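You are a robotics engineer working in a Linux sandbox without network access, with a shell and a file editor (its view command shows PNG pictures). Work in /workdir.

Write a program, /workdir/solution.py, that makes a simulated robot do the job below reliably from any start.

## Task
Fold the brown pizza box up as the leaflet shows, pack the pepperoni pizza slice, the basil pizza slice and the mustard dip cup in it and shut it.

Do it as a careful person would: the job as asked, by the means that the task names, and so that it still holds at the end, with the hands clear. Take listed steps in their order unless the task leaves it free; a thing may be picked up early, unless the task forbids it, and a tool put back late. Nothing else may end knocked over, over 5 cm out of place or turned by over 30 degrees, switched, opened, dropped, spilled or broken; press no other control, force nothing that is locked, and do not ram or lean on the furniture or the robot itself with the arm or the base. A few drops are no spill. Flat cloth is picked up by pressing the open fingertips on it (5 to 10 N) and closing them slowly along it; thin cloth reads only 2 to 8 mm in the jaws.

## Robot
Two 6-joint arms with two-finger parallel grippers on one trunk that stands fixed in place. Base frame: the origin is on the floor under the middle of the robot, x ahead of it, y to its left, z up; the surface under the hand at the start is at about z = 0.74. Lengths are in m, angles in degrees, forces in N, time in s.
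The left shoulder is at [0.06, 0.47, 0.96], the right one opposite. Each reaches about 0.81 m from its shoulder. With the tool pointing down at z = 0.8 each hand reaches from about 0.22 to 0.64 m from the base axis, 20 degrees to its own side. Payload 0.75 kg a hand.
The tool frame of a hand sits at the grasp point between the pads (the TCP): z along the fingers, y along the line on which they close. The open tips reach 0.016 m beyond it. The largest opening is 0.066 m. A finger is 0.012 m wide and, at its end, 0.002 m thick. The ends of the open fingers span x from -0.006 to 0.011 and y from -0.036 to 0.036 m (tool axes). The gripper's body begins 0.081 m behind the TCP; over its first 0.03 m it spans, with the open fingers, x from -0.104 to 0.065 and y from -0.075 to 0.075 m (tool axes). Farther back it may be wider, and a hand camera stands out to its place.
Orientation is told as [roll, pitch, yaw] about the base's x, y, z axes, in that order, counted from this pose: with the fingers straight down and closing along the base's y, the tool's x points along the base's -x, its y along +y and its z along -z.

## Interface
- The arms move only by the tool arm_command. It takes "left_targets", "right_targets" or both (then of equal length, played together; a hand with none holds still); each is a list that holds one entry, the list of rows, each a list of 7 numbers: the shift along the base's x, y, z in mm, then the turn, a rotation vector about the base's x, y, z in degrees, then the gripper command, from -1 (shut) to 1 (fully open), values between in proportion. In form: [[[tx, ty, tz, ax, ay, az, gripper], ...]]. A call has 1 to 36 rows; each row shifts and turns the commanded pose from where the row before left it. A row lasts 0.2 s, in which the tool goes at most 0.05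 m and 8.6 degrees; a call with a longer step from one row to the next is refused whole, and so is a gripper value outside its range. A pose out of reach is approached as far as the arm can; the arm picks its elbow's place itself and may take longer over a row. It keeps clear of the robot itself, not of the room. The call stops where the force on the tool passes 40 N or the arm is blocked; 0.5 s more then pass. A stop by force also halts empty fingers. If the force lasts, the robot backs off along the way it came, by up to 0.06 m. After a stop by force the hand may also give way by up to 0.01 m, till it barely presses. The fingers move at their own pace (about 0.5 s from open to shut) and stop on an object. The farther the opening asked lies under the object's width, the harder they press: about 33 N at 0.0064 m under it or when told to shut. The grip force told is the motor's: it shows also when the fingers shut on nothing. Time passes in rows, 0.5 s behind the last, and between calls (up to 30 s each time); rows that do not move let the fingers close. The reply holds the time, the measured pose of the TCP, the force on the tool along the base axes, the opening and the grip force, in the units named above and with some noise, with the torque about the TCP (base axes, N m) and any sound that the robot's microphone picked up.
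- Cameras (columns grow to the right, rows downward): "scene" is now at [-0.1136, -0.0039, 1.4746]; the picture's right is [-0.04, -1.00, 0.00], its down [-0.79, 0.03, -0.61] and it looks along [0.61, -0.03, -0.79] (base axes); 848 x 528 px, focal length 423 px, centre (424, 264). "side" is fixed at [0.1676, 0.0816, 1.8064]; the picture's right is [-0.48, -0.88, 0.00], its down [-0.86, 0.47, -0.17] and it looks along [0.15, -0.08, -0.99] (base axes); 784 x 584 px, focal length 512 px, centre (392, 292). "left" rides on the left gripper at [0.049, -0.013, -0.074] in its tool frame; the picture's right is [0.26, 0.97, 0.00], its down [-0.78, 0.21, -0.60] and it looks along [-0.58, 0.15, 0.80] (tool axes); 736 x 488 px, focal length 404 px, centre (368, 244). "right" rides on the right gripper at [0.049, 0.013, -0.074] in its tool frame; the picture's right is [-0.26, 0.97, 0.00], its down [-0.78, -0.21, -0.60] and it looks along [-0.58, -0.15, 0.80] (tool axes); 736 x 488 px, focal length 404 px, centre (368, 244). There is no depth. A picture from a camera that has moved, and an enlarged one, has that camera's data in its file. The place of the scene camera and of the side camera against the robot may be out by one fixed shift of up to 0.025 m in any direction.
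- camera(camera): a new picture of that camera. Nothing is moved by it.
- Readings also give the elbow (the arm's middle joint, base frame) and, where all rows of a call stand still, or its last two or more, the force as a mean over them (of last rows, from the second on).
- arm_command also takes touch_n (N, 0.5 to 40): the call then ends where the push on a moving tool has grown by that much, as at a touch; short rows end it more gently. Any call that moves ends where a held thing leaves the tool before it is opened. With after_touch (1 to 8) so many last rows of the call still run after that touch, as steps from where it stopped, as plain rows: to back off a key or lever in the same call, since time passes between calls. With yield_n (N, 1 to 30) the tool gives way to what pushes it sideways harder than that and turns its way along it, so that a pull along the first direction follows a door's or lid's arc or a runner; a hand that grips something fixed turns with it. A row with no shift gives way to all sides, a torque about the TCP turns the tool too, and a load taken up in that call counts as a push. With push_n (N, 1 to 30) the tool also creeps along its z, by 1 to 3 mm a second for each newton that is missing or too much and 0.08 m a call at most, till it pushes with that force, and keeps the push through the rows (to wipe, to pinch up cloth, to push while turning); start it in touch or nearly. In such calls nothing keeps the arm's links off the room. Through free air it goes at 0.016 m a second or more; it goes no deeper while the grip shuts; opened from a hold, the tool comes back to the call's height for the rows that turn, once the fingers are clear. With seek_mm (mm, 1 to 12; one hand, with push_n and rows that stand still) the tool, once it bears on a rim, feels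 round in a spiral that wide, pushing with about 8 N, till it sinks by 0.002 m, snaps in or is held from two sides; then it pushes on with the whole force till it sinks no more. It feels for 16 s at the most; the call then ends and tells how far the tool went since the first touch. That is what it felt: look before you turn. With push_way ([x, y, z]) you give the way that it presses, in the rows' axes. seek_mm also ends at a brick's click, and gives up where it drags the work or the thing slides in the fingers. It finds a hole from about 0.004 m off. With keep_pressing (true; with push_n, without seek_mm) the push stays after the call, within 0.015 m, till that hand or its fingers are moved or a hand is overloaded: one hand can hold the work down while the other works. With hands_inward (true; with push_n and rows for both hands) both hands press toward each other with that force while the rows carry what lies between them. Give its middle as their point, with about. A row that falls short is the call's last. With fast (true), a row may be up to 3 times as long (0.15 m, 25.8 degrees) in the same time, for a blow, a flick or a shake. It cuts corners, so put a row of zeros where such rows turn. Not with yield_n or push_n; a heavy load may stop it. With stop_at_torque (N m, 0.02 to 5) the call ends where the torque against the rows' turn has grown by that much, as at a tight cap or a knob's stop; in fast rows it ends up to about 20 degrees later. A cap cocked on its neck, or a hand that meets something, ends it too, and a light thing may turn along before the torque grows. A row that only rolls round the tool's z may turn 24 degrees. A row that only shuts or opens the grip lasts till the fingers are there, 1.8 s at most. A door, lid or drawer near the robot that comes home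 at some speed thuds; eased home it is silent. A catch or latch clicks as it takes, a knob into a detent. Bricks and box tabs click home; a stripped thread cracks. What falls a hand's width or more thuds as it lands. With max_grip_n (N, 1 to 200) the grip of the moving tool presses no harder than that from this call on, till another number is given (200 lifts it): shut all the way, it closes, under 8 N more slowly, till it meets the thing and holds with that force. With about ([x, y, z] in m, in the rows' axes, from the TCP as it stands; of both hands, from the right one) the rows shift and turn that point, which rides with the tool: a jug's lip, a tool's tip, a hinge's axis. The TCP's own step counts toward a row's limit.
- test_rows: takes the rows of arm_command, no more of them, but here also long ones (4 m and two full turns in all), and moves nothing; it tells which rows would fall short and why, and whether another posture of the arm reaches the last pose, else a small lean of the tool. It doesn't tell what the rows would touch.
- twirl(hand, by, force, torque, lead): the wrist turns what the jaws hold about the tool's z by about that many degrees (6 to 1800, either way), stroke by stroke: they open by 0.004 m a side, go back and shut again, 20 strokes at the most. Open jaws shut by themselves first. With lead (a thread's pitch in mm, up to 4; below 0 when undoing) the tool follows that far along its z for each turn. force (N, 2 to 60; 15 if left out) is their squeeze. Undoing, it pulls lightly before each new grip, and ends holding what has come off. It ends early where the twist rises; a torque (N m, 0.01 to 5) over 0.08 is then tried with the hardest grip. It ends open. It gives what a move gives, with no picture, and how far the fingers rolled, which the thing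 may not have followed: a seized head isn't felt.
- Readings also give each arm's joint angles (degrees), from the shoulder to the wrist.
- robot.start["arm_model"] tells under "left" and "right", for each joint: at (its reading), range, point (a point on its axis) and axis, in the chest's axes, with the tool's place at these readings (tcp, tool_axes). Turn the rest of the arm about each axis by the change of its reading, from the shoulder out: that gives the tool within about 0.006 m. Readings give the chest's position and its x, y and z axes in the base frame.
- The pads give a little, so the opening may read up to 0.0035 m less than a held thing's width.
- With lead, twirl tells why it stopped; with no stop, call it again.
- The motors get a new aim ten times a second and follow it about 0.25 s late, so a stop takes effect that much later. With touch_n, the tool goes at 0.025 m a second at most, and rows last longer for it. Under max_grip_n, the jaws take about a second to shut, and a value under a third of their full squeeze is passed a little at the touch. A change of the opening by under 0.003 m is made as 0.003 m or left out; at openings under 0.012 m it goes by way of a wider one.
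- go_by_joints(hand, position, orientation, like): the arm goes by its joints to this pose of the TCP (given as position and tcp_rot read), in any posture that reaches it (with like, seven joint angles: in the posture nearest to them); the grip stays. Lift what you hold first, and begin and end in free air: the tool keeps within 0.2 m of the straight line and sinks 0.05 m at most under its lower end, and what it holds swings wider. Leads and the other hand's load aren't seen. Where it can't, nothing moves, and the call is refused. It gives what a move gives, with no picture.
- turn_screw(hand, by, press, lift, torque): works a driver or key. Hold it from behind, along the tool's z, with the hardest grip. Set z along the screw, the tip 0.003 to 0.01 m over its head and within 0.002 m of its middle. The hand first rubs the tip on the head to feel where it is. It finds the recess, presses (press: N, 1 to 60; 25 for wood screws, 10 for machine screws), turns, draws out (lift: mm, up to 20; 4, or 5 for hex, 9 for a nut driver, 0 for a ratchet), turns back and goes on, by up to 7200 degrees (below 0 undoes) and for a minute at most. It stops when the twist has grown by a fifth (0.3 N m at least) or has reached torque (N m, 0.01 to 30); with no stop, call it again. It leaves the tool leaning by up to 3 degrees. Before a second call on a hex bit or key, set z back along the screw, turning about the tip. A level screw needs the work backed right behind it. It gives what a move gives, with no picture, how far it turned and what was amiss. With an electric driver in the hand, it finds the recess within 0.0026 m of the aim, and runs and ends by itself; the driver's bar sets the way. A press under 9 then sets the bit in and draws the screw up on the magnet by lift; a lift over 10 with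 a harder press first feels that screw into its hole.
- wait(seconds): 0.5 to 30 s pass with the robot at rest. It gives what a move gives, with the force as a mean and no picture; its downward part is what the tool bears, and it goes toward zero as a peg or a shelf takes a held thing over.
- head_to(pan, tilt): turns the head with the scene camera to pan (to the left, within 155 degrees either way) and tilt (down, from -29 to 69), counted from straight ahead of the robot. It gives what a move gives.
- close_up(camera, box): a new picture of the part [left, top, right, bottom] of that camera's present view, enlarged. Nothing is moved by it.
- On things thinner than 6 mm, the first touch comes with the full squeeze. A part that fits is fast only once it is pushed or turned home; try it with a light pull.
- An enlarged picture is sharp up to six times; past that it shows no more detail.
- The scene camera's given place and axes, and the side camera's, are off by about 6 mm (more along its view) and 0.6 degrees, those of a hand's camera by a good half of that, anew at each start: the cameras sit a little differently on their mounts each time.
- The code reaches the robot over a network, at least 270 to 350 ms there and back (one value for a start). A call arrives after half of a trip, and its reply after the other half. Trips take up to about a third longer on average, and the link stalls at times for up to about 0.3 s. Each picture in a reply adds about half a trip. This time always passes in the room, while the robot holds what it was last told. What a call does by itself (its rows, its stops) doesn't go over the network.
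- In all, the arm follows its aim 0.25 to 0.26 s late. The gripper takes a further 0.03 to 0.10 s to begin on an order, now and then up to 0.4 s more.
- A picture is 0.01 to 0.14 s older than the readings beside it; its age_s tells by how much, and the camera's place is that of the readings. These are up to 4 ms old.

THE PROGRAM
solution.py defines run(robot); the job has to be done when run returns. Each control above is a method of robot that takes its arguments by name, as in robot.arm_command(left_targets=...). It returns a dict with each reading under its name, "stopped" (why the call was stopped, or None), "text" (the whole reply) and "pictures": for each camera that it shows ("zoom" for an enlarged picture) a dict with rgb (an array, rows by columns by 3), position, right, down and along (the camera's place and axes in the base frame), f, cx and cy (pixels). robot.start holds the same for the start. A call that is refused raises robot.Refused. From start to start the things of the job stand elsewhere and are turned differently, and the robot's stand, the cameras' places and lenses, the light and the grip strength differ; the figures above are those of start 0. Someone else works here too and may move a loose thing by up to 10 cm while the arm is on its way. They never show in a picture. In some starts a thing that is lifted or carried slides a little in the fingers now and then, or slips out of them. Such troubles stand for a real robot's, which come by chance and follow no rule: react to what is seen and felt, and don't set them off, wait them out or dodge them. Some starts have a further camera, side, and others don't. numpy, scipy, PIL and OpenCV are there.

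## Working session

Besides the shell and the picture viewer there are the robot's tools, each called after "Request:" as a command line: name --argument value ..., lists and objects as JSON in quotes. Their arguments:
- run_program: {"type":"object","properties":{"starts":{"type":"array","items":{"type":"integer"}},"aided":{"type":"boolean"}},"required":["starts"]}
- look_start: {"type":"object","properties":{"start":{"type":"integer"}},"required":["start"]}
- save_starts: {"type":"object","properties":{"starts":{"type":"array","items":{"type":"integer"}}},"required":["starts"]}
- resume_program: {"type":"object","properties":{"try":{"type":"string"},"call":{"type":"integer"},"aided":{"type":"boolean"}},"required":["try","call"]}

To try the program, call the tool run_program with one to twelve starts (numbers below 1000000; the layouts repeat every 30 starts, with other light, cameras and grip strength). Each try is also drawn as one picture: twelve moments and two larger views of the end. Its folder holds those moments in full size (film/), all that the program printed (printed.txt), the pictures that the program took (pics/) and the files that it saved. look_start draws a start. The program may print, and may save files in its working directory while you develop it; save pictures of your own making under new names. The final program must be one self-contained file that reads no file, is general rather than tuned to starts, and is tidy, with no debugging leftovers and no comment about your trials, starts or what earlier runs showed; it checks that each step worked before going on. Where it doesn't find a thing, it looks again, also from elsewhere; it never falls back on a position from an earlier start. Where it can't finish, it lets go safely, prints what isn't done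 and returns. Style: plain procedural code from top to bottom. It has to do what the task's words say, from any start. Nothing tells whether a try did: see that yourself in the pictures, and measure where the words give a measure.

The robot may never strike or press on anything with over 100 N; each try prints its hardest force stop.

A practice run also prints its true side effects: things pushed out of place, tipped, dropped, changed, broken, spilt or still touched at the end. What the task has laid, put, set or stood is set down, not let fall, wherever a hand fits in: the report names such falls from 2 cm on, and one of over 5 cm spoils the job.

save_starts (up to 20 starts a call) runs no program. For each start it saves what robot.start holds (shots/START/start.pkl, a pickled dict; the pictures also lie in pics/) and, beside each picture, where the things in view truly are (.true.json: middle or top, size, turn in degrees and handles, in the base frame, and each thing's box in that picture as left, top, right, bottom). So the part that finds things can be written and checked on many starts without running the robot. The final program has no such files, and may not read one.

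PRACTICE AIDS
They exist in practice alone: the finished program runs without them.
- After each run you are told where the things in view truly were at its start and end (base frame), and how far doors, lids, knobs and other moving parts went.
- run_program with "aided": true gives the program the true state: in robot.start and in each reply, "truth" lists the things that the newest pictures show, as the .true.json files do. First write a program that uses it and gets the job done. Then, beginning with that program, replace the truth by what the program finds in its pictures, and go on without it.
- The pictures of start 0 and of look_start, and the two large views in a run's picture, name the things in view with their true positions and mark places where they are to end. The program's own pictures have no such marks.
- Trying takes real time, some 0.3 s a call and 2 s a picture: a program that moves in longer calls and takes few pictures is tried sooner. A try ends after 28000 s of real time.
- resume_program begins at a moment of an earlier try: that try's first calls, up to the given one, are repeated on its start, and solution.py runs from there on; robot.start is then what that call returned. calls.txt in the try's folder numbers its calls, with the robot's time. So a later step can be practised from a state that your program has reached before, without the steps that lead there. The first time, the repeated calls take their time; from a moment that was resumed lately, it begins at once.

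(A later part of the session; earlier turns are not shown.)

Request:
run_program --starts '[36,41,43,48,63,31]' --aided true

```text
start 36: the program ran to its end; ended at 1230 s after 486 calls; force stops 0; side effects: none; picture: runs/072_start36/film.png
truly, at the start (base frame, m): brown pizza box middle [0.437, -0.044, 0.741], turned 15.0 degrees; pepperoni pizza slice middle [0.331, 0.443, 0.75], turned -89.0 degrees; brown pizza box inside top [0.436, -0.042, 0.743], turned 15.0 degrees; basil pizza slice middle [0.584, 0.385, 0.75], turned 105.0 degrees; mustard dip cup middle [0.44, -0.454, 0.754], turned 173.0 degrees; brown pizza box left side middle [0.323, -0.075, 0.741], turned to 0.0 degrees (shut 90.0, open 0.0); brown pizza box left front ear middle [0.357, -0.196, 0.741], turned to -0.0 degrees (shut 90.0, open 0.0); brown pizza box lid middle [0.373, 0.189, 0.741], turned to 0.0 degrees (shut 90.0, open 0.0); brown pizza box left lid wing middle [0.267, 0.163, 0.741], turned to 0.0 degrees (shut 90.0, open 0.0); brown pizza box lid flap middle [0.342, 0.298, 0.741], turned to 0.0 degrees (shut 90.0, open 0.0); brown pizza box front wall middle [0.47, -0.163, 0.741], turned to -0.0 degrees (shut 90.0, open 0.0); brown pizza box right lid wing middle [0.476, 0.221, 0.741], turned to 0.0 degrees (shut 90.0, open 0.0); brown pizza box wall top middle [0.477, -0.189, 0.741], turned to -0.0 degrees (shut 90.0, open 0.0); brown pizza box back wall middle [0.404, 0.075, 0.741], turned to -0.0 degrees (shut 90.0, open 0.0); brown pizza box left back ear middle [0.29, 0.043, 0.741], turned to 0.0 degrees (shut 90.0, open 0.0); brown pizza box inner wall middle [0.484, -0.215, 0.741], turned to 0.0 degrees (shut 90.0, open 0.0)
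truly, at the end (base frame, m): brown pizza box middle [0.366, -0.009, 0.741], turned 1.0 degrees; pepperoni pizza slice middle [0.401, -0.034, 0.753], turned -89.0 degrees; brown pizza box inside top [0.366, -0.008, 0.743], turned 1.0 degrees; basil pizza slice middle [0.334, -0.033, 0.753], turned 90.0 degrees; mustard dip cup middle [0.364, 0.049, 0.757], turned 173.0 degrees; brown pizza box wall top middle [0.367, -0.105, 0.79], turned to 89.6 degrees (shut 90.0, open 0.0)
truly, parts that move: brown pizza box left side turns from 90 (shut) to 0 (open) degrees: 0 at the start, 0 to 152.9 on the way, 89.9 at the end; brown pizza box left front ear turns from 90 (shut) to 0 (open) degrees: -0 at the start, -53.2 to 162.7 on the way, 89.6 at the end; brown pizza box lid turns from 90 (shut) to 0 (open) degrees: 0 at the start, 0 to 92.2 on the way, 92.2 at the end; brown pizza box left lid wing turns from 90 (shut) to 0 (open) degrees: 0 at the start, 0 to 148 on the way, 88.2 at the end; brown pizza box lid flap turns from 90 (shut) to 0 (open) degrees: 0 at the start, -23.6 to 126.6 on the way, 88 at the end; brown pizza box front wall turns from 90 (shut) to 0 (open) degrees: -0 at the start, -0 to 90.5 on the way, 89.4 at the end; brown pizza box right lid wing turns from 90 (shut) to 0 (open) degrees: 0 at the start, 0 to 145.5 on the way, 87.8 at the end; brown pizza box wall top turns from 90 (shut) to 0 (open) degrees: -0 at the start, -0 to 98.3 on the way, 89.6 at the end

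start 41: the program ran to its end; ended at 1113 s after 440 calls; force stops 0; side effects: none; picture: runs/072_start41/film.png
truly, at the start (base frame, m): brown pizza box middle [0.449, 0.218, 0.741], turned 161.0 degrees; pepperoni pizza slice middle [0.383, 0.497, 0.75], turned 116.0 degrees; brown pizza box inside top [0.449, 0.217, 0.743], turned 161.0 degrees; basil pizza slice middle [0.623, 0.433, 0.75], turned -111.0 degrees; mustard dip cup middle [0.356, -0.419, 0.754], turned 40.0 degrees; brown pizza box right lid wing middle [0.268, 0.022, 0.741], turned to 0.0 degrees (shut 90.0, open 0.0); brown pizza box lid middle [0.371, -0.01, 0.741], turned to 0.0 degrees (shut 90.0, open 0.0); brown pizza box right back ear middle [0.298, 0.14, 0.741], turned to 0.0 degrees (shut 90.0, open 0.0); brown pizza box lid flap middle [0.335, -0.117, 0.741], turned to 0.0 degrees (shut 90.0, open 0.0); brown pizza box back wall middle [0.409, 0.102, 0.741], turned to -0.0 degrees (shut 90.0, open 0.0); brown pizza box left lid wing middle [0.473, -0.048, 0.741], turned to 0.0 degrees (shut 90.0, open 0.0); brown pizza box right front ear middle [0.378, 0.375, 0.741], turned to -0.0 degrees (shut 90.0, open 0.0); brown pizza box right side middle [0.337, 0.256, 0.741], turned to 0.0 degrees (shut 90.0, open 0.0); brown pizza box left back ear middle [0.521, 0.064, 0.741], turned to 0.0 degrees (shut 90.0, open 0.0); brown pizza box front wall middle [0.489, 0.335, 0.741], turned to -0.0 degrees (shut 90.0, open 0.0); brown pizza box wall top middle [0.498, 0.361, 0.741], turned to -0.0 degrees (shut 90.0, open 0.0)
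truly, at the end (base frame, m): brown pizza box middle [0.376, 0.02, 0.741], turned -179.0 degrees; pepperoni pizza slice middle [0.413, 0.045, 0.753], turned 91.0 degrees; brown pizza box inside top [0.376, 0.018, 0.743], turned -179.0 degrees; basil pizza slice middle [0.343, 0.047, 0.753], turned -90.0 degrees; mustard dip cup middle [0.377, -0.036, 0.757], turned 39.0 degrees; brown pizza box wall top middle [0.375, 0.116, 0.79], turned to 89.9 degrees (shut 90.0, open 0.0)
truly, parts that move: brown pizza box right lid wing turns from 90 (shut) to 0 (open) degrees: 0 at the start, 0 to 147.3 on the way, 87.8 at the end; brown pizza box lid turns from 90 (shut) to 0 (open) degrees: 0 at the start, -0.5 to 92.3 on the way, 92.3 at the end; brown pizza box right back ear turns from 90 (shut) to 0 (open) degrees: 0 at the start, -49.7 to 161.6 on the way, 89.6 at the end; brown pizza box lid flap turns from 90 (shut) to 0 (open) degrees: 0 at the start, -27.1 to 126.7 on the way, 87.9 at the end; brown pizza box back wall turns from 90 (shut) to 0 (open) degrees: -0 at the start, -0 to 90.5 on the way, 89.8 at the end; brown pizza box left lid wing turns from 90 (shut) to 0 (open) degrees: 0 at the start, 0 to 146.8 on the way, 87.8 at the end; brown pizza box right front ear turns from 90 (shut) to 0 (open) degrees: -0 at the start, -49.7 to 161.8 on the way, 89.6 at the end; brown pizza box right side turns from 90 (shut) to 0 (open) degrees: 0 at the start, 0 to 151.9 on the way, 90 at the end

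start 43: the program ran to its end; ended at 1060 s after 424 calls; force stops 0; side effects: none; picture: runs/072_start43/film.png
truly, at the start (base frame, m): brown pizza box middle [0.481, -0.008, 0.741], turned -167.0 degrees; pepperoni pizza slice middle [0.355, 0.39, 0.75], turned 34.0 degrees; brown pizza box inside top [0.482, -0.01, 0.743], turned -167.0 degrees; basil pizza slice middle [0.66, 0.298, 0.75], turned 169.0 degrees; mustard dip cup middle [0.438, -0.439, 0.754], turned -78.0 degrees; brown pizza box right side middle [0.366, -0.035, 0.741], turned to 0.0 degrees (shut 90.0, open 0.0); brown pizza box right back ear middle [0.394, -0.154, 0.741], turned to 0.0 degrees (shut 90.0, open 0.0); brown pizza box back wall middle [0.509, -0.128, 0.741], turned to -0.0 degrees (shut 90.0, open 0.0); brown pizza box right front ear middle [0.338, 0.087, 0.741], turned to -0.0 degrees (shut 90.0, open 0.0); brown pizza box right lid wing middle [0.431, -0.271, 0.741], turned to 0.0 degrees (shut 90.0, open 0.0); brown pizza box front wall middle [0.453, 0.112, 0.741], turned to -0.0 degrees (shut 90.0, open 0.0); brown pizza box lid middle [0.536, -0.243, 0.741], turned to 0.0 degrees (shut 90.0, open 0.0); brown pizza box wall top middle [0.447, 0.139, 0.741], turned to -0.0 degrees (shut 90.0, open 0.0); brown pizza box inner wall middle [0.441, 0.165, 0.741], turned to 0.0 degrees (shut 90.0, open 0.0); brown pizza box left side middle [0.596, 0.019, 0.741], turned to 0.0 degrees (shut 90.0, open 0.0); brown pizza box left back ear middle [0.624, -0.101, 0.741], turned to 0.0 degrees (shut 90.0, open 0.0)
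truly, at the end (base frame, m): brown pizza box middle [0.374, 0.021, 0.741], turned -179.0 degrees; pepperoni pizza slice middle [0.407, 0.046, 0.753], turned 91.0 degrees; basil pizza slice middle [0.341, 0.047, 0.753], turned 90.0 degrees; mustard dip cup middle [0.375, -0.035, 0.757], turned -78.0 degrees; brown pizza box wall top middle [0.373, 0.117, 0.79], turned to 89.9 degrees (shut 90.0, open 0.0)
truly, parts that move: brown pizza box right side turns from 90 (shut) to 0 (open) degrees: 0 at the start, 0 to 154.3 on the way, 90 at the end; brown pizza box right back ear turns from 90 (shut) to 0 (open) degrees: 0 at the start, -57.8 to 161.7 on the way, 89.9 at the end; brown pizza box back wall turns from 90 (shut) to 0 (open) degrees: -0 at the start, -0 to 90.5 on the way, 90.5 at the end; brown pizza box right front ear turns from 90 (shut) to 0 (open) degrees: -0 at the start, -57.9 to 161.8 on the way, 89.6 at the end; brown pizza box right lid wing turns from 90 (shut) to 0 (open) degrees: 0 at the start, 0 to 145.6 on the way, 87.8 at the end; brown pizza box front wall turns from 90 (shut) to 0 (open) degrees: -0 at the start, -0 to 90.5 on the way, 89.4 at the end; brown pizza box lid turns from 90 (shut) to 0 (open) degrees: 0 at the start, 0 to 92.1 on the way, 92.1 at the end; brown pizza box wall top turns from 90 (shut) to 0 (open) degrees: -0 at the start, -0 to 98.2 on the way, 89.9 at the end

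start 48: the program ran to its end; ended at 1114 s after 450 calls; force stops 0; side effects: none; picture: runs/072_start48/film.png
truly, at the start (base frame, m): brown pizza box middle [0.429, 0.035, 0.741], turned 161.0 degrees; pepperoni pizza slice middle [0.512, 0.31, 0.75], turned 3.0 degrees; brown pizza box inside top [0.429, 0.033, 0.743], turned 161.0 degrees; basil pizza slice middle [0.681, 0.401, 0.75], turned -68.0 degrees; mustard dip cup middle [0.541, -0.357, 0.754], turned 24.0 degrees; brown pizza box right back ear middle [0.278, -0.043, 0.741], turned to 0.0 degrees (shut 90.0, open 0.0); brown pizza box right front ear middle [0.358, 0.191, 0.741], turned to -0.0 degrees (shut 90.0, open 0.0); brown pizza box right lid wing middle [0.247, -0.161, 0.741], turned to 0.0 degrees (shut 90.0, open 0.0); brown pizza box back wall middle [0.389, -0.082, 0.741], turned to -0.0 degrees (shut 90.0, open 0.0); brown pizza box right side middle [0.318, 0.073, 0.741], turned to 0.0 degrees (shut 90.0, open 0.0); brown pizza box lid middle [0.351, -0.193, 0.741], turned to 0.0 degrees (shut 90.0, open 0.0); brown pizza box inner wall middle [0.487, 0.203, 0.741], turned to 0.0 degrees (shut 90.0, open 0.0); brown pizza box wall top middle [0.478, 0.177, 0.741], turned to -0.0 degrees (shut 90.0, open 0.0); brown pizza box front wall middle [0.47, 0.151, 0.741], turned to -0.0 degrees (shut 90.0, open 0.0); brown pizza box left back ear middle [0.501, -0.12, 0.741], turned to 0.0 degrees (shut 90.0, open 0.0); brown pizza box lid flap middle [0.314, -0.301, 0.741], turned to 0.0 degrees (shut 90.0, open 0.0)
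truly, at the end (base frame, m): brown pizza box middle [0.368, 0.014, 0.741], turned 179.0 degrees; pepperoni pizza slice middle [0.399, 0.039, 0.753], turned -91.0 degrees; brown pizza box inside top [0.368, 0.012, 0.743], turned 179.0 degrees; basil pizza slice middle [0.336, 0.041, 0.753], turned -91.0 degrees; mustard dip cup middle [0.366, -0.043, 0.757], turned 26.0 degrees; brown pizza box wall top middle [0.369, 0.11, 0.79], turned to 89.5 degrees (shut 90.0, open 0.0)
truly, parts that move: brown pizza box right back ear turns from 90 (shut) to 0 (open) degrees: 0 at the start, -41.2 to 163.3 on the way, 89.5 at the end; brown pizza box right front ear turns from 90 (shut) to 0 (open) degrees: -0 at the start, -41.3 to 162.6 on the way, 89.6 at the end; brown pizza box right lid wing turns from 90 (shut) to 0 (open) degrees: 0 at the start, 0 to 147.5 on the way, 87.8 at the end; brown pizza box back wall turns from 90 (shut) to 0 (open) degrees: -0 at the start, -0.1 to 90.5 on the way, 88.5 at the end; brown pizza box right side turns from 90 (shut) to 0 (open) degrees: 0 at the start, 0 to 149.7 on the way, 89.9 at the end; brown pizza box lid turns from 90 (shut) to 0 (open) degrees: 0 at the start, 0 to 93.7 on the way, 93.7 at the end; brown pizza box inner wall turns from 90 (shut) to 0 (open) degrees: 0 at the start, -1.4 to 98.1 on the way, 89.6 at the end; brown pizza box wall top turns from 90 (shut) to 0 (open) degrees: -0 at the start, -0 to 98.3 on the way, 89.5 at the end

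start 63: the program ran to its end; ended at 1174 s after 478 calls; force stops 0; side effects: none; picture: runs/072_start63/film.png
truly, at the start (base frame, m): brown pizza box middle [0.444, -0.094, 0.741], turned 28.0 degrees; pepperoni pizza slice middle [0.454, 0.358, 0.75], turned 146.0 degrees; brown pizza box inside top [0.443, -0.093, 0.743], turned 28.0 degrees; basil pizza slice middle [0.664, 0.381, 0.75], turned 179.0 degrees; mustard dip cup middle [0.5, -0.41, 0.754], turned -117.0 degrees; brown pizza box right lid wing middle [0.426, 0.173, 0.741], turned to 0.0 degrees (shut 90.0, open 0.0); brown pizza box lid flap middle [0.278, 0.22, 0.741], turned to 0.0 degrees (shut 90.0, open 0.0); brown pizza box lid middle [0.331, 0.119, 0.741], turned to -0.0 degrees (shut 90.0, open 0.0); brown pizza box left side middle [0.339, -0.149, 0.741], turned to 0.0 degrees (shut 90.0, open 0.0); brown pizza box left back ear middle [0.282, -0.041, 0.741], turned to 0.0 degrees (shut 90.0, open 0.0); brown pizza box back wall middle [0.386, 0.015, 0.741], turned to -0.0 degrees (shut 90.0, open 0.0); brown pizza box left lid wing middle [0.234, 0.072, 0.741], turned to 0.0 degrees (shut 90.0, open 0.0); brown pizza box right back ear middle [0.491, 0.069, 0.741], turned to 0.0 degrees (shut 90.0, open 0.0); brown pizza box left front ear middle [0.398, -0.26, 0.741], turned to -0.0 degrees (shut 90.0, open 0.0); brown pizza box front wall middle [0.502, -0.203, 0.741], turned to -0.0 degrees (shut 90.0, open 0.0); brown pizza box right side middle [0.548, -0.039, 0.741], turned to 0.0 degrees (shut 90.0, open 0.0)
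truly, at the end (base frame, m): brown pizza box middle [0.37, -0.018, 0.741], turned 0.0 degrees; pepperoni pizza slice middle [0.405, -0.045, 0.753], turned -91.0 degrees; brown pizza box inside top [0.37, -0.016, 0.743], turned 0.0 degrees; basil pizza slice middle [0.335, -0.046, 0.753], turned -90.0 degrees; mustard dip cup middle [0.371, 0.04, 0.757], turned -117.0 degrees; brown pizza box wall top middle [0.37, -0.114, 0.79], turned to 89.9 degrees (shut 90.0, open 0.0)
truly, parts that move: brown pizza box right lid wing turns from 90 (shut) to 0 (open) degrees: 0 at the start, -0.1 to 145.1 on the way, 87.9 at the end; brown pizza box lid flap turns from 90 (shut) to 0 (open) degrees: 0 at the start, -24.9 to 126.2 on the way, 88.2 at the end; brown pizza box lid turns from 90 (shut) to 0 (open) degrees: -0 at the start, -0 to 92 on the way, 92 at the end; brown pizza box left side turns from 90 (shut) to 0 (open) degrees: 0 at the start, 0 to 154.3 on the way, 90 at the end; brown pizza box left back ear turns from 90 (shut) to 0 (open) degrees: 0 at the start, -57.7 to 162.6 on the way, 89.9 at the end; brown pizza box back wall turns from 90 (shut) to 0 (open) degrees: -0 at the start, -0 to 90.5 on the way, 90.4 at the end; brown pizza box left lid wing turns from 90 (shut) to 0 (open) degrees: 0 at the start, 0 to 145 on the way, 87.8 at the end; brown pizza box right back ear turns from 90 (shut) to 0 (open) degrees: 0 at the start, -51.4 to 162.7 on the way, 89.9 at the end

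start 31: the program ran to its end; ended at 1146 s after 446 calls; force stops 0; side effects: none; picture: runs/072_start31/film.png
truly, at the start (base frame, m): brown pizza box middle [0.459, 0.085, 0.741], turned 166.0 degrees; pepperoni pizza slice middle [0.437, 0.397, 0.75], turned -123.0 degrees; brown pizza box inside top [0.459, 0.083, 0.743], turned 166.0 degrees; basil pizza slice middle [0.594, 0.357, 0.75], turned -77.0 degrees; mustard dip cup middle [0.518, -0.459, 0.754], turned 115.0 degrees; brown pizza box lid middle [0.401, -0.149, 0.741], turned to 0.0 degrees (shut 90.0, open 0.0); brown pizza box back wall middle [0.429, -0.035, 0.741], turned to -0.0 degrees (shut 90.0, open 0.0); brown pizza box right lid wing middle [0.295, -0.126, 0.741], turned to 0.0 degrees (shut 90.0, open 0.0); brown pizza box left lid wing middle [0.505, -0.179, 0.741], turned to 0.0 degrees (shut 90.0, open 0.0); brown pizza box lid flap middle [0.373, -0.259, 0.741], turned to 0.0 degrees (shut 90.0, open 0.0); brown pizza box right back ear middle [0.315, -0.006, 0.741], turned to 0.0 degrees (shut 90.0, open 0.0); brown pizza box left back ear middle [0.544, -0.063, 0.741], turned to 0.0 degrees (shut 90.0, open 0.0); brown pizza box right front ear middle [0.375, 0.235, 0.741], turned to -0.0 degrees (shut 90.0, open 0.0); brown pizza box right side middle [0.345, 0.114, 0.741], turned to 0.0 degrees (shut 90.0, open 0.0); brown pizza box front wall middle [0.489, 0.204, 0.741], turned to -0.0 degrees (shut 90.0, open 0.0); brown pizza box wall top middle [0.496, 0.231, 0.741], turned to -0.0 degrees (shut 90.0, open 0.0)
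truly, at the end (base frame, m): brown pizza box middle [0.378, 0.019, 0.741], turned -178.0 degrees; pepperoni pizza slice middle [0.41, 0.045, 0.753], turned -88.0 degrees; basil pizza slice middle [0.342, 0.043, 0.753], turned -88.0 degrees; mustard dip cup middle [0.379, -0.04, 0.757], turned 118.0 degrees; brown pizza box wall top middle [0.376, 0.115, 0.79], turned to 89.7 degrees (shut 90.0, open 0.0)
truly, parts that move: brown pizza box lid turns from 90 (shut) to 0 (open) degrees: 0 at the start, 0 to 92.7 on the way, 92.7 at the end; brown pizza box back wall turns from 90 (shut) to 0 (open) degrees: -0 at the start, -0 to 90.5 on the way, 89.8 at the end; brown pizza box right lid wing turns from 90 (shut) to 0 (open) degrees: 0 at the start, 0 to 147.2 on the way, 87.8 at the end; brown pizza box left lid wing turns from 90 (shut) to 0 (open) degrees: 0 at the start, 0 to 145.7 on the way, 87.8 at the end; brown pizza box lid flap turns from 90 (shut) to 0 (open) degrees: 0 at the start, -20.4 to 126.6 on the way, 87.4 at the end; brown pizza box right back ear turns from 90 (shut) to 0 (open) degrees: 0 at the start, -48.2 to 161.1 on the way, 89.6 at the end; brown pizza box left back ear turns from 90 (shut) to 0 (open) degrees: 0 at the start, -64.9 to 160.3 on the way, 89.6 at the end; brown pizza box right front ear turns from 90 (shut) to 0 (open) degrees: -0 at the start, -48.3 to 162 on the way, 89.6 at the end
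```

```bash
cd /workdir && ./o 072 | cut -c1-130 | grep -E "^==|>>|FAIL|TXT|Error" | head -80; wc -l src/*.py
```

```text
== 072_start31
   TXT #280 fold_front:1194 heard: click, click
  >> #372 pause:305<holds_item:743<carry:772<pick_ the pepperoni slice is not in the fingers.
== 072_start36
  >> #76 pause:305<holds_item:743<carry:772<pick_ the pepperoni slice is not in the fingers.
  >> #100 pause:305<holds_item:743<carry:772<shift the basil slice is not in the fingers.
  >> #109 hand_view:557<pick_up:753<shift_item:797 the basil slice has moved.
   TXT #341 fold_front:1194 heard: click, click
== 072_start41
   TXT #289 fold_front:1194 heard: click, click
== 072_start43
   TXT #275 fold_front:1194 heard: click, click
== 072_start48
   TXT #74 pick_up:762 left hand out of reach, approached as far as the arm can: row 3 
   TXT #75 pick_up:763 left hand out of reach, approached as far as the arm can: row 5 
  >> #77 pause:305<holds_item:743<carry:772<pick_ the basil slice is not in the fingers.
   TXT #305 fold_front:1194 heard: click, click
== 072_start63
   TXT #333 fold_front:1194 heard: click, click
  307 src/a_motion.py
  178 src/b_vision.py
  140 src/c_setup.py
  231 src/d_items.py
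  185 src/e_box.py
  276 src/f_fold.py
   91 src/g_pack.py
   48 src/h_run.py
   53 src/x_dev.py
 1509 total
```

```bash
cd /workdir && cat src/[a-w]_*.py > solution.py && cp solution.py keep/v4.py && python -c "import ast;ast.parse(open('solution.py').read())" && grep -nE "open\(|truth|pickle|import |print\(" solution.py
```

```text
8:import cv2
9:import numpy as np
10:from scipy.ndimage import map_coordinates
11:from scipy.optimize import least_squares
12:from scipy.spatial.transform import Rotation
961:        print(f'Starting this step again: {trouble}.')
972:            print(f'While freeing the hands: {trouble}.')
1452:            print(f'Giving up, as {trouble}. Not done:', '; '.join(name for name, *_ in STEPS[number:]))
1454:    print('The box is folded, packed and shut.')
```

```bash
cd /workdir && sed -n 1,490p solution.py
```

```text
"""Fold a pizza box from its flat blank, pack two slices and a dip cup in it, and shut it.

Lengths are in mm, angles in degrees, forces in N. Hand poses are given in the box frame: its
origin is on the table under the middle of the box's floor, X points away from the robot, Y towards
the front wall and Z up. Where the lid lies to the robot's left this frame is a mirrored one, and
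the two hands swap their roles.
"""
import cv2
import numpy as np
from scipy.ndimage import map_coordinates
from scipy.optimize import least_squares
from scipy.spatial.transform import Rotation

X, Y, Z = np.eye(3)
TABLE_Z = 740.0
HANDS = ('left', 'right')
SIGN = {'left': 1, 'right': -1}
JOINTS = [0, 1, 3, 4, 5, 6]
JOINT_FRICTION = np.array([0.08, 0.75, 0.48, 0.18, 0.27, 0.19])
JOINT_STIFFNESS = np.array([1100, 4200, 3800, 1000, 1400, 200])
OPEN = 66

S = {}


# ---------------------------------------------------------------- geometry

def sin(a):
    return np.sin(np.radians(a))


def cos(a):
    return np.cos(np.radians(a))


def angle(y, x):
    return np.degrees(np.arctan2(y, x))


def length(v):
    return np.linalg.norm(v)


def unit(v):
    return np.asarray(v, float) / length(v)


def turn(axis, a):
    k = np.array([[0, -axis[2], axis[1]], [axis[2], 0, -axis[0]], [-axis[1], axis[0], 0]])
    return np.eye(3) + sin(a) * k + (1 - cos(a)) * k @ k


def to_vector(rotation):
    return Rotation.from_matrix(rotation).as_rotvec(degrees=True)


def to_matrix(vector):
    return Rotation.from_rotvec(vector, degrees=True).as_matrix()


def swung(start, towards, a):
    """The direction that lies a degrees from start towards a direction square to it."""
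    return start * cos(a) + towards * sin(a)


def box_axes(yaw):
    return turn(Z, yaw) * [1, S['mirror'], 1]


def to_world(p):
    return S['origin'] + p @ box_axes(S['yaw']).T


def to_box(p):
    return (p - S['origin']) @ box_axes(S['yaw'])


# ---------------------------------------------------------------- arm model

def forward(hand, q):
    """TCP, tool axes, joint points and joint axes at the joint angles q."""
    zero, axes, points, tcp, tool = S[hand]['model']
    rotation, shift, places, ways = np.eye(3), np.zeros(3), [], []
    for axis, point, a in zip(axes, points, q - zero):
        places.append(rotation @ point + shift)
        ways.append(rotation @ axis)
        step = turn(axis, a)
        shift = shift + rotation @ (point - step @ point)
        rotation = rotation @ step
    return rotation @ tcp + shift, rotation @ tool, np.array(places), np.array(ways)


def inverse(hand, position, axes, q):
    """The joint angles near q for a tool pose, and by how much they miss it."""
    q = np.array(q, float)
    for _ in range(30):
        tcp, tool, places, ways = forward(hand, q)
        error = np.r_[position - tcp, 3 * to_vector(axes @ tool.T)]
        if np.abs(error).max() < 0.02:
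            break
        jacobian = np.r_[np.radians(np.cross(ways, tcp - places).T), 3 * ways.T]
        step = np.linalg.solve(jacobian.T @ jacobian + 0.02 * np.eye(6), jacobian.T @ error)
        q += step / max(1, np.abs(step).max() / 15)
    return q, np.abs(error).max()


def sag(hand, q):
    """How far each soft joint gives under the arm's own weight."""
    tcp, _, places, ways = forward(hand, q)
    links = np.array([places[2] - places[1], places[4] - places[2], tcp - places[4]])
    give = np.array([[0, 0, 0], [4.12, 0.39, 1.31], [0, 1.54, 0.51], [0, 0, 4.3], [0, 0, 0.86], [0, 0, 0]])
    return (np.cross(give @ links / 1000, -Z) * ways).sum(1)


def read_pose(hand):
    reply = S['reply']
    axes = Rotation.from_euler('xyz', reply[hand + '_tcp_rot'], degrees=True).as_matrix()
    return np.array(reply[hand + '_position']) * 1000, axes * [-1, 1, -1]


def read_joints(hand):
    return inverse(hand, *read_pose(hand), np.array(S['reply'][hand + '_joint angles'])[JOINTS])[0]


def read_gap(hand):
    return S['reply'][hand + '_grip_width'] * 1000


def true_pose(hand, q):
    """Where the tool really is when the joints read q."""
    errors = S[hand]['errors']
    tcp, tool = forward(hand, q + errors[:6])[:2]
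    return tcp + errors[6:9], tool


def true_joints(hand, position, axes, q):
    errors = S[hand]['errors']
    q, miss = inverse(hand, position - errors[6:9], axes, q + errors[:6])
    return q - errors[:6], miss


def tip_offset(finger, gap):
    """The end of finger +1 or -1, or with 0 the point between them, in the tool frame."""
    return np.array([2.5, finger * (gap / 2 + 1), 16])


def tip(hand):
    """The measured place of the working fingertip in the box frame."""
    tcp, tool = true_pose(hand, read_joints(hand))
    return to_box(tcp + tool @ tip_offset(S[hand]['finger'], read_gap(hand)))


# ---------------------------------------------------------------- motion

def command_pose(hand):
    """The command at which the soft arm comes to its planned joints and presses with its planned force."""
    arm = S[hand]
    tcp, tool, places, ways = forward(hand, arm['q'])
    load = np.cross(ways, tcp + tool @ tip_offset(arm['finger'], arm['gap']) - places) @ arm['force']
    return forward(hand, arm['q'] - sag(hand, arm['q']) + arm['slack'] + load / JOINT_STIFFNESS)[:2]


def resync(hand):
    """Plan on from where an unloaded hand has really got to."""
    S[hand].update(q=read_joints(hand), force=np.zeros(3))
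    S[hand]['command'] = command_pose(hand)


def connect(robot):
    S.clear()
    S.update(robot=robot, reply=robot.start, origin=TABLE_Z * Z, yaw=0.0, mirror=1, holder=None,
             load=None, locked=False, items={}, casts={}, clicks=0, folds=dict.fromkeys(PANELS, 0.0))
    chest = np.array([0, 0, 960.0])
    for hand in HANDS:
        m = robot.start['arm_model'][hand]
        model = (np.array(m['at'])[JOINTS], [unit(m['axis'][j]) for j in JOINTS],
                 np.array(m['point'])[JOINTS] * 1000 + chest, np.array(m['tcp']) * 1000 + chest,
                 to_matrix(to_vector(np.array(m['tool_axes']).T)))
        S[hand] = dict(model=model, errors=np.zeros(15), gap=OPEN, finger=0, slack=np.zeros(6))
        resync(hand)


def pose(p, along, across, **more):
    """A waypoint: a fingertip's place, the way the fingers point and the line on which they close.

    More keys: finger (the one meant; 0 for their middle), gap, force (what the tip presses with),
    rows (the least number of rows) and pace (mm a row). A waypoint without a place may have shift.
    """
    z = unit(along)
    y = unit(across - z * (z @ across))
    return dict(p=np.array(p, float), axes=np.c_[np.cross(y, z), y, z], **more)


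def base_pose(p, along, across, **more):
    """Like pose, but with the place and the directions given in the base frame."""
    axes = box_axes(S['yaw'])
    return pose(to_box(np.array(p, float)), along @ axes, across @ axes * S['mirror'], **more)


def leaning(x, y):
    """The fingers' direction when the hand's body leans by these angles towards X and Y."""
    return unit([-sin(x) / cos(x), -sin(y) / cos(y), -1])


def placed(waypoint, p, **more):
    return dict(waypoint, p=np.array(p, float), **more)


def shifted(waypoint, shift, **more):
    return dict(waypoint, p=waypoint['p'] + shift, **more)


def aim(hand, waypoint):
    """A waypoint's tip, tool axes and finger in the base frame, and the joint angles for it."""
    place = to_world(waypoint['p'])
    axes = box_axes(S['yaw']) @ waypoint['axes'] * [1, S['mirror'], 1]
    finger = waypoint.get('finger', 0) * S['mirror']
    tcp = place - axes @ tip_offset(finger, waypoint.get('gap', S[hand]['gap']))
    bearing = angle(470 - SIGN[hand] * tcp[1], tcp[0] - 60)
    q, miss = true_joints(hand, tcp, axes, np.array([bearing, 25, 85, 0, 70, bearing]))
    q[5] = (q[5] + 180) % 360 - 180
    return place, axes, finger, q, miss


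def plan(hand, waypoints, pace, spin):
    """The commands and jaw gaps, one for each row, that take a hand through the waypoints."""
    arm, commands = S[hand], []
    for waypoint in waypoints:
        q0, gap0, force0 = arm['q'], arm['gap'], arm['force']
        gap = waypoint.get('gap', gap0)
        force = box_axes(S['yaw']) @ waypoint.get('force', np.zeros(3))
        tcp, axes0 = true_pose(hand, q0)
        if 'p' in waypoint:
            end, axes, arm['finger'], q1, _ = aim(hand, waypoint)
        else:
            shift = box_axes(S['yaw']) @ waypoint.get('shift', np.zeros(3))
            end, axes, q1 = tcp + axes0 @ tip_offset(arm['finger'], gap) + shift, axes0, q0
        start = tcp + axes0 @ tip_offset(arm['finger'], gap0)
        twist, wrist = to_vector(axes @ axes0.T), np.abs(q1 - q0)[3:].max()
        by_joints = wrist > 40
        count = max(waypoint.get('rows', 1), length(end - start) / waypoint.get('pace', pace),
                    max(length(twist), by_joints * wrist) / spin)
        for t in np.linspace(0, 1, int(np.ceil(count)) + 1)[1:]:
            tool = to_matrix(twist * t) @ axes0
            if by_joints and t < 1:
                tool = true_pose(hand, q0 + (q1 - q0) * t)[1]
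            arm['gap'], arm['force'] = gap0 + (gap - gap0) * t, force0 + (force - force0) * t
            tcp = start + (end - start) * t - tool @ tip_offset(arm['finger'], arm['gap'])
            q = true_joints(hand, tcp, tool, arm['q'])[0]
            arm['slack'] = np.clip(arm['slack'] + 20 * (q - arm['q']), -JOINT_FRICTION, JOINT_FRICTION)
            arm['q'] = q
            commands.append((*command_pose(hand), arm['gap']))
    return commands


def send(commands, first, options):
    """Send as many commands as one call takes. Returns the number of the command for each row."""
    rows, numbers = {hand: [] for hand in commands}, []
    for i in range(first, len(next(iter(commands.values())))):
        steps = {hand: np.r_[c[i][0] - S[hand]['command'][0], to_vector(c[i][1] @ S[hand]['command'][1].T)]
                 for hand, c in commands.items()}
        parts = 1 + int(max(max(length(s[:3]) / 49, length(s[3:]) / 8.5) for s in steps.values()))
        if len(numbers) + parts > 36:
            break
        for hand, step in steps.items():
            rows[hand] += [[*(step / parts).tolist(), float(np.clip(commands[hand][i][2] / 33 - 1, -1, 1))]] * parts
            S[hand]['command'] = commands[hand][i][:2]
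        numbers += [i] * parts
    S['reply'] = S['robot'].arm_command(**{hand + '_targets': [r] for hand, r in rows.items()}, **options)
    S['clicks'] += S['reply']['text'].count('click')
    return numbers


def move(paths, free=False, pace=35, spin=7, **options):
    """Move hands through their waypoints together. With free, they end in free air."""
    commands = {hand: plan(hand, [path] if isinstance(path, dict) else path, pace, spin)
                for hand, path in paths.items()}
    count, done = max(map(len, commands.values())), 0
    commands = {hand: c + c[-1:] * (count - len(c)) for hand, c in commands.items()}
    while done < count:
        numbers = send(commands, done, options)
        done, stopped = numbers[-1] + 1, S['reply']['stopped']
        if not stopped:
            continue
        for hand in HANDS:
            if hand not in commands and S[hand]['force'].any():
                commands[hand] = [(*S[hand]['command'], S[hand]['gap'])] * count
        planned = {hand: dict(q=S[hand]['q'], force=S[hand]['force']) for hand in commands}
        for hand in HANDS:
            S[hand]['slack'] = np.zeros(6)
            resync(hand)
        if 'left the tool' not in stopped:
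            for hand in HANDS:
                S[hand]['gap'] = read_gap(hand)
            raise RuntimeError('the arm was stopped: ' + stopped)
        for hand in commands:
            S[hand].update(planned[hand])
        done = numbers[int(stopped.split('row ')[1].split()[0].strip(':')) - 1]
    if free:
        for hand in paths:
            resync(hand)


def pause(seconds):
    S['reply'] = S['robot'].wait(seconds=seconds)


# ---------------------------------------------------------------- the card

def card_panels():
    """For each panel of the flat blank: its parent, hinge point, outward direction and outline."""
    def whole(*half):
        return [*half, *[(-x, y) for x, y in half[::-1]]]

    panels = {
        'floor': (None, (0, 0), X, whole((94, -99), (94, 99))),
        'front wall': ('floor', (0, 99), Y, whole((95.3, 99), (95.3, 147))),
        'wall top': ('front wall', (0, 147), Y, whole((91, 147), (91, 153.7))),
        'inner wall': ('wall top', (0, 153.7), Y,
                       whole((91, 153.7), (88.5, 199.7), (69, 199.7), (67, 203), (37, 203), (35, 199.7))),
        'back wall': ('floor', (0, -99), -Y, whole((94, -147), (94, -99))),
        'lid': ('back wall', (0, -147), -Y, whole((90, -335), (90, -147))),
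        'flap': ('lid', (0, -335), -Y, whole((73, -374.5), (84.5, -335))),
    }
    for name, s in (('near', -1), ('far', 1)):
        for part, parent, hinge, out, corners in (
                ('side', 'floor', (94, 0), s * X, [(94, -96), (142, -96), (142, 96), (94, 96)]),
                ('front ear', name + ' side', (0, 95.5), Y,
                 [(97.3, 96), (140, 96), (140, 135.5), (130, 155.5), (97.3, 155.5)]),
                ('back ear', name + ' side', (0, -95.5), -Y,
                 [(97.3, -151), (130, -151), (140, -131.5), (140, -96), (97.3, -96)]),
                ('wing', 'lid', (89.5, 0), s * X, [(90, -328), (129, -313), (129, -197), (120, -180),
                                                   (110, -167), (103, -160), (96, -155.5), (90, -154)])):
            panels[f'{name} {part}'] = (parent, (s * hinge[0], hinge[1]), out, [(s * x, y) for x, y in corners[::s]])
    return panels


def edge_points(corners):
    """Points round a panel's outline on both its faces, and their outward normals."""
    corners = np.c_[corners, np.zeros(len(corners))]
    points, normals = [], []
    for a, b in zip(corners, np.roll(corners, -1, 0)):
        count = int(length(b - a) / 6) + 1
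        points += [a + (b - a) * t for t in np.arange(count) / count]
        normals += [np.zeros(3)] + [np.cross(unit(b - a), Z)] * (count - 1)
    return np.array([points, points + 3 * Z]), np.array(normals)


PANELS = card_panels()
EDGES = {name: edge_points(panel[3]) for name, panel in PANELS.items()}


def folded(folds):
    """Each panel's rotation and shift in the box frame at these fold angles."""
    frames = {None: (np.eye(3), np.zeros(3))}
    for name, (parent, hinge, out, _) in PANELS.items():
        rotation, shift = frames[parent]
        fold, hinge = turn(np.array([out[1], -out[0], 0]), folds.get(name, 0)), np.array([*hinge, 1.5])
        frames[name] = rotation @ fold, shift + rotation @ (hinge - fold @ hinge)
    return frames


def card_points(folds, outward=0):
    """Each panel's edge points in the box frame, moved outward by so much."""
    frames = folded(folds)
    return [(points + outward * normals) @ frames[name][0].T + frames[name][1]
            for name, (points, normals) in EDGES.items()]


# ---------------------------------------------------------------- pictures

def colour_cast(warmth):
    """The warmth half-way between the two peaks that card and table make in a picture."""
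    counts, edges = np.histogram(warmth, 100, (-0.5, 0.5))
    counts = np.convolve(counts, np.hanning(7), 'same')
    return edges[17 + np.argmax(counts[:-33] * counts[33:])]


def picture(camera, reply):
    """The reply's picture with its camera's pose and its warmth: card is warm, the table cold."""
    shot = next(iter(reply['pictures'].values()))
    rgb = cv2.GaussianBlur(shot['rgb'].astype(np.float32), (0, 0), 0.9)
    warmth = (rgb[..., 0] - rgb[..., 2]) / (rgb[..., 0] + rgb[..., 2] + 10)
    cast = S['casts'].setdefault(camera, colour_cast(warmth))
    return dict(rgb=rgb, warmth=warmth - cast, at=np.array(shot['position']) * 1000, f=shot['f'],
                centre=np.array([shot['cx'], shot['cy']]) - 0.5,
                axes=to_matrix(to_vector(np.array([shot['right'], shot['down'], shot['along']]).T)))


def project(view, points):
    d = (points - view['at']) @ view['axes']
    return view['f'] * d[..., :2] / np.maximum(d[..., 2:], 20) + view['centre']


def sample(image, pixels):
    return map_coordinates(image, [pixels[..., 1], pixels[..., 0]], order=1)


def silhouette(outlines, shape):
    mask = np.zeros(shape, np.uint8)
    for pixels in outlines:
        cv2.fillConvexPoly(mask, cv2.convexHull(np.round(pixels.reshape(-1, 2) * 8).astype(np.int32)), 1, shift=3)
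    return mask


def match_outline(view, place, folds, reach):
    """Pair the card's predicted silhouette with card-to-table edges within reach pixels of it."""
    outlines = [project(view, place(points)) for points in card_points(folds)]
    pixels = np.concatenate(outlines, 1)
    outside = project(view, place(np.concatenate(card_points(folds, 1), 1))) - pixels
    along = np.concatenate([np.roll(o, -1, 1) - o for o in outlines], 1)[0]
    normals = along[:, ::-1] * [1, -1] / (1e-9 + np.linalg.norm(along, axis=1))[:, None]
    outward = (normals * outside[0]).sum(1)
    normals *= np.sign(outward)[:, None]
    faces = (((pixels[1] - pixels[0]) * normals).sum(1) > 0).astype(int)
    pixels = pixels[faces, np.arange(len(faces))]
    mask = silhouette(outlines, view['warmth'].shape)
    usable = (outward != 0) & (sample(mask, pixels + 3 * normals) + sample(mask, pixels + 6 * normals) == 0)
    offsets = np.arange(-reach - 4, reach + 4.1, 0.5)
    profile = sample(view['warmth'], pixels[:, None] + offsets[:, None] * normals[:, None])
    drop = (profile[:, 6:-10] - profile[:, 10:-6]) * (profile[:, :-16] > WARM) * (profile[:, 16:] < COLD)
    weight = np.maximum(drop - 0.7 * drop.max(1, keepdims=True), 0) + 1e-12
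    weight *= np.abs(np.arange(drop.shape[1]) - drop.argmax(1)[:, None]) < 5
    targets = pixels + normals * (weight @ offsets[8:-8] / weight.sum(1))[:, None]
    found = np.flatnonzero(usable & (drop.max(1) > 0.05))
    return (faces[found], found), targets[found], normals[found]


def fit_card(view, doubt, hinges=(), reaches=(16, 10, 6, 4, 3)):
    """Fit the card's model to its outline in a view.

    The unknowns are a shift and a turn of the box frame and a change of each named fold; doubt is
    how large each may be. Returns them, their information matrix and how many edge points agree.
    """
    def model(x):
        axes = to_matrix(x[3:6]) @ box_axes(S['yaw'])
        folds = dict(S['folds'], **{name: S['folds'][name] + a for name, a in zip(hinges, x[6:])})
        return lambda points: S['origin'] + x[:3] + points @ axes.T, folds

    def misses(x):
        place, folds = model(x)
        return ((project(view, place(np.concatenate(card_points(folds), 1)[chosen])) - targets) * normals).sum(1)

    x, prior = np.zeros(len(doubt)), np.diag(1 / np.square(doubt))
    for reach in reaches:
        chosen, targets, normals = match_outline(view, *model(x), reach)
        miss = misses(x)
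        jacobian = np.array([(misses(x + 0.01 * e) - miss) / 0.01 for e in np.eye(len(x))]).T
        for _ in range(4):
            weighted = jacobian.T / (reach ** 2 / 16 + miss ** 2)
            information = weighted @ jacobian + prior
            step = -np.linalg.solve(information, weighted @ miss + prior @ x)
            x, miss = x + step, miss + jacobian @ step
    return x, information, int((np.abs(miss) < 1.5).sum())


MAP_CELL = 4
MAP_X, MAP_Y = np.meshgrid(np.arange(100, 860, MAP_CELL), np.arange(-700, 700, MAP_CELL), indexing='ij')
WARM, COLD = 0.08, -0.1


def table_map(view, height=0):
    """The view's warmth as seen from above."""
    points = np.dstack([MAP_X, MAP_Y, np.full(MAP_X.shape, TABLE_Z + height)])
    return sample(view['warmth'], project(view, points))


def search_card(view, yaws):
    """Search the whole table for the card's silhouette. Returns the best score, origin and yaw."""
    warmth = table_map(view)
    evidence = (warmth > WARM).astype(np.float32) - (warmth < COLD)
    panels, results = card_points(S['folds']), []
    for yaw in yaws:
        outlines = []
        for points in panels:
            rays = S['origin'] + points @ box_axes(yaw).T - view['at']
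            shadow = view['at'] + rays * (TABLE_Z - view['at'][2]) / rays[..., 2:]
            outlines.append((shadow - S['origin'])[..., 1::-1] / MAP_CELL + 130)
        scores = cv2.filter2D(evidence, -1, silhouette(outlines, (261, 261)).astype(np.float32),
                              borderType=cv2.BORDER_CONSTANT)
        best = np.unravel_index(scores.argmax(), scores.shape)
        results.append((scores[best], np.array([MAP_X[best], MAP_Y[best], TABLE_Z]), yaw))
    return max(results, key=lambda result: result[0])


# ---------------------------------------------------------------- finding the blank, calibrating on it

# Left hand's viewpoints (the right's are mirrored): x, y, height, lean towards x and y, roll.
VIEWPOINTS = [(350, 290, 210, -30, 45, 120), (350, 170, 130, 30, 45, 0), (380, 130, 130, 30, 15, -30),
              (290, 330, 210, -30, 30, -60), (320, 250, 130, -30, -15, -60), (410, 170, 170, -30, -15, -180),
```

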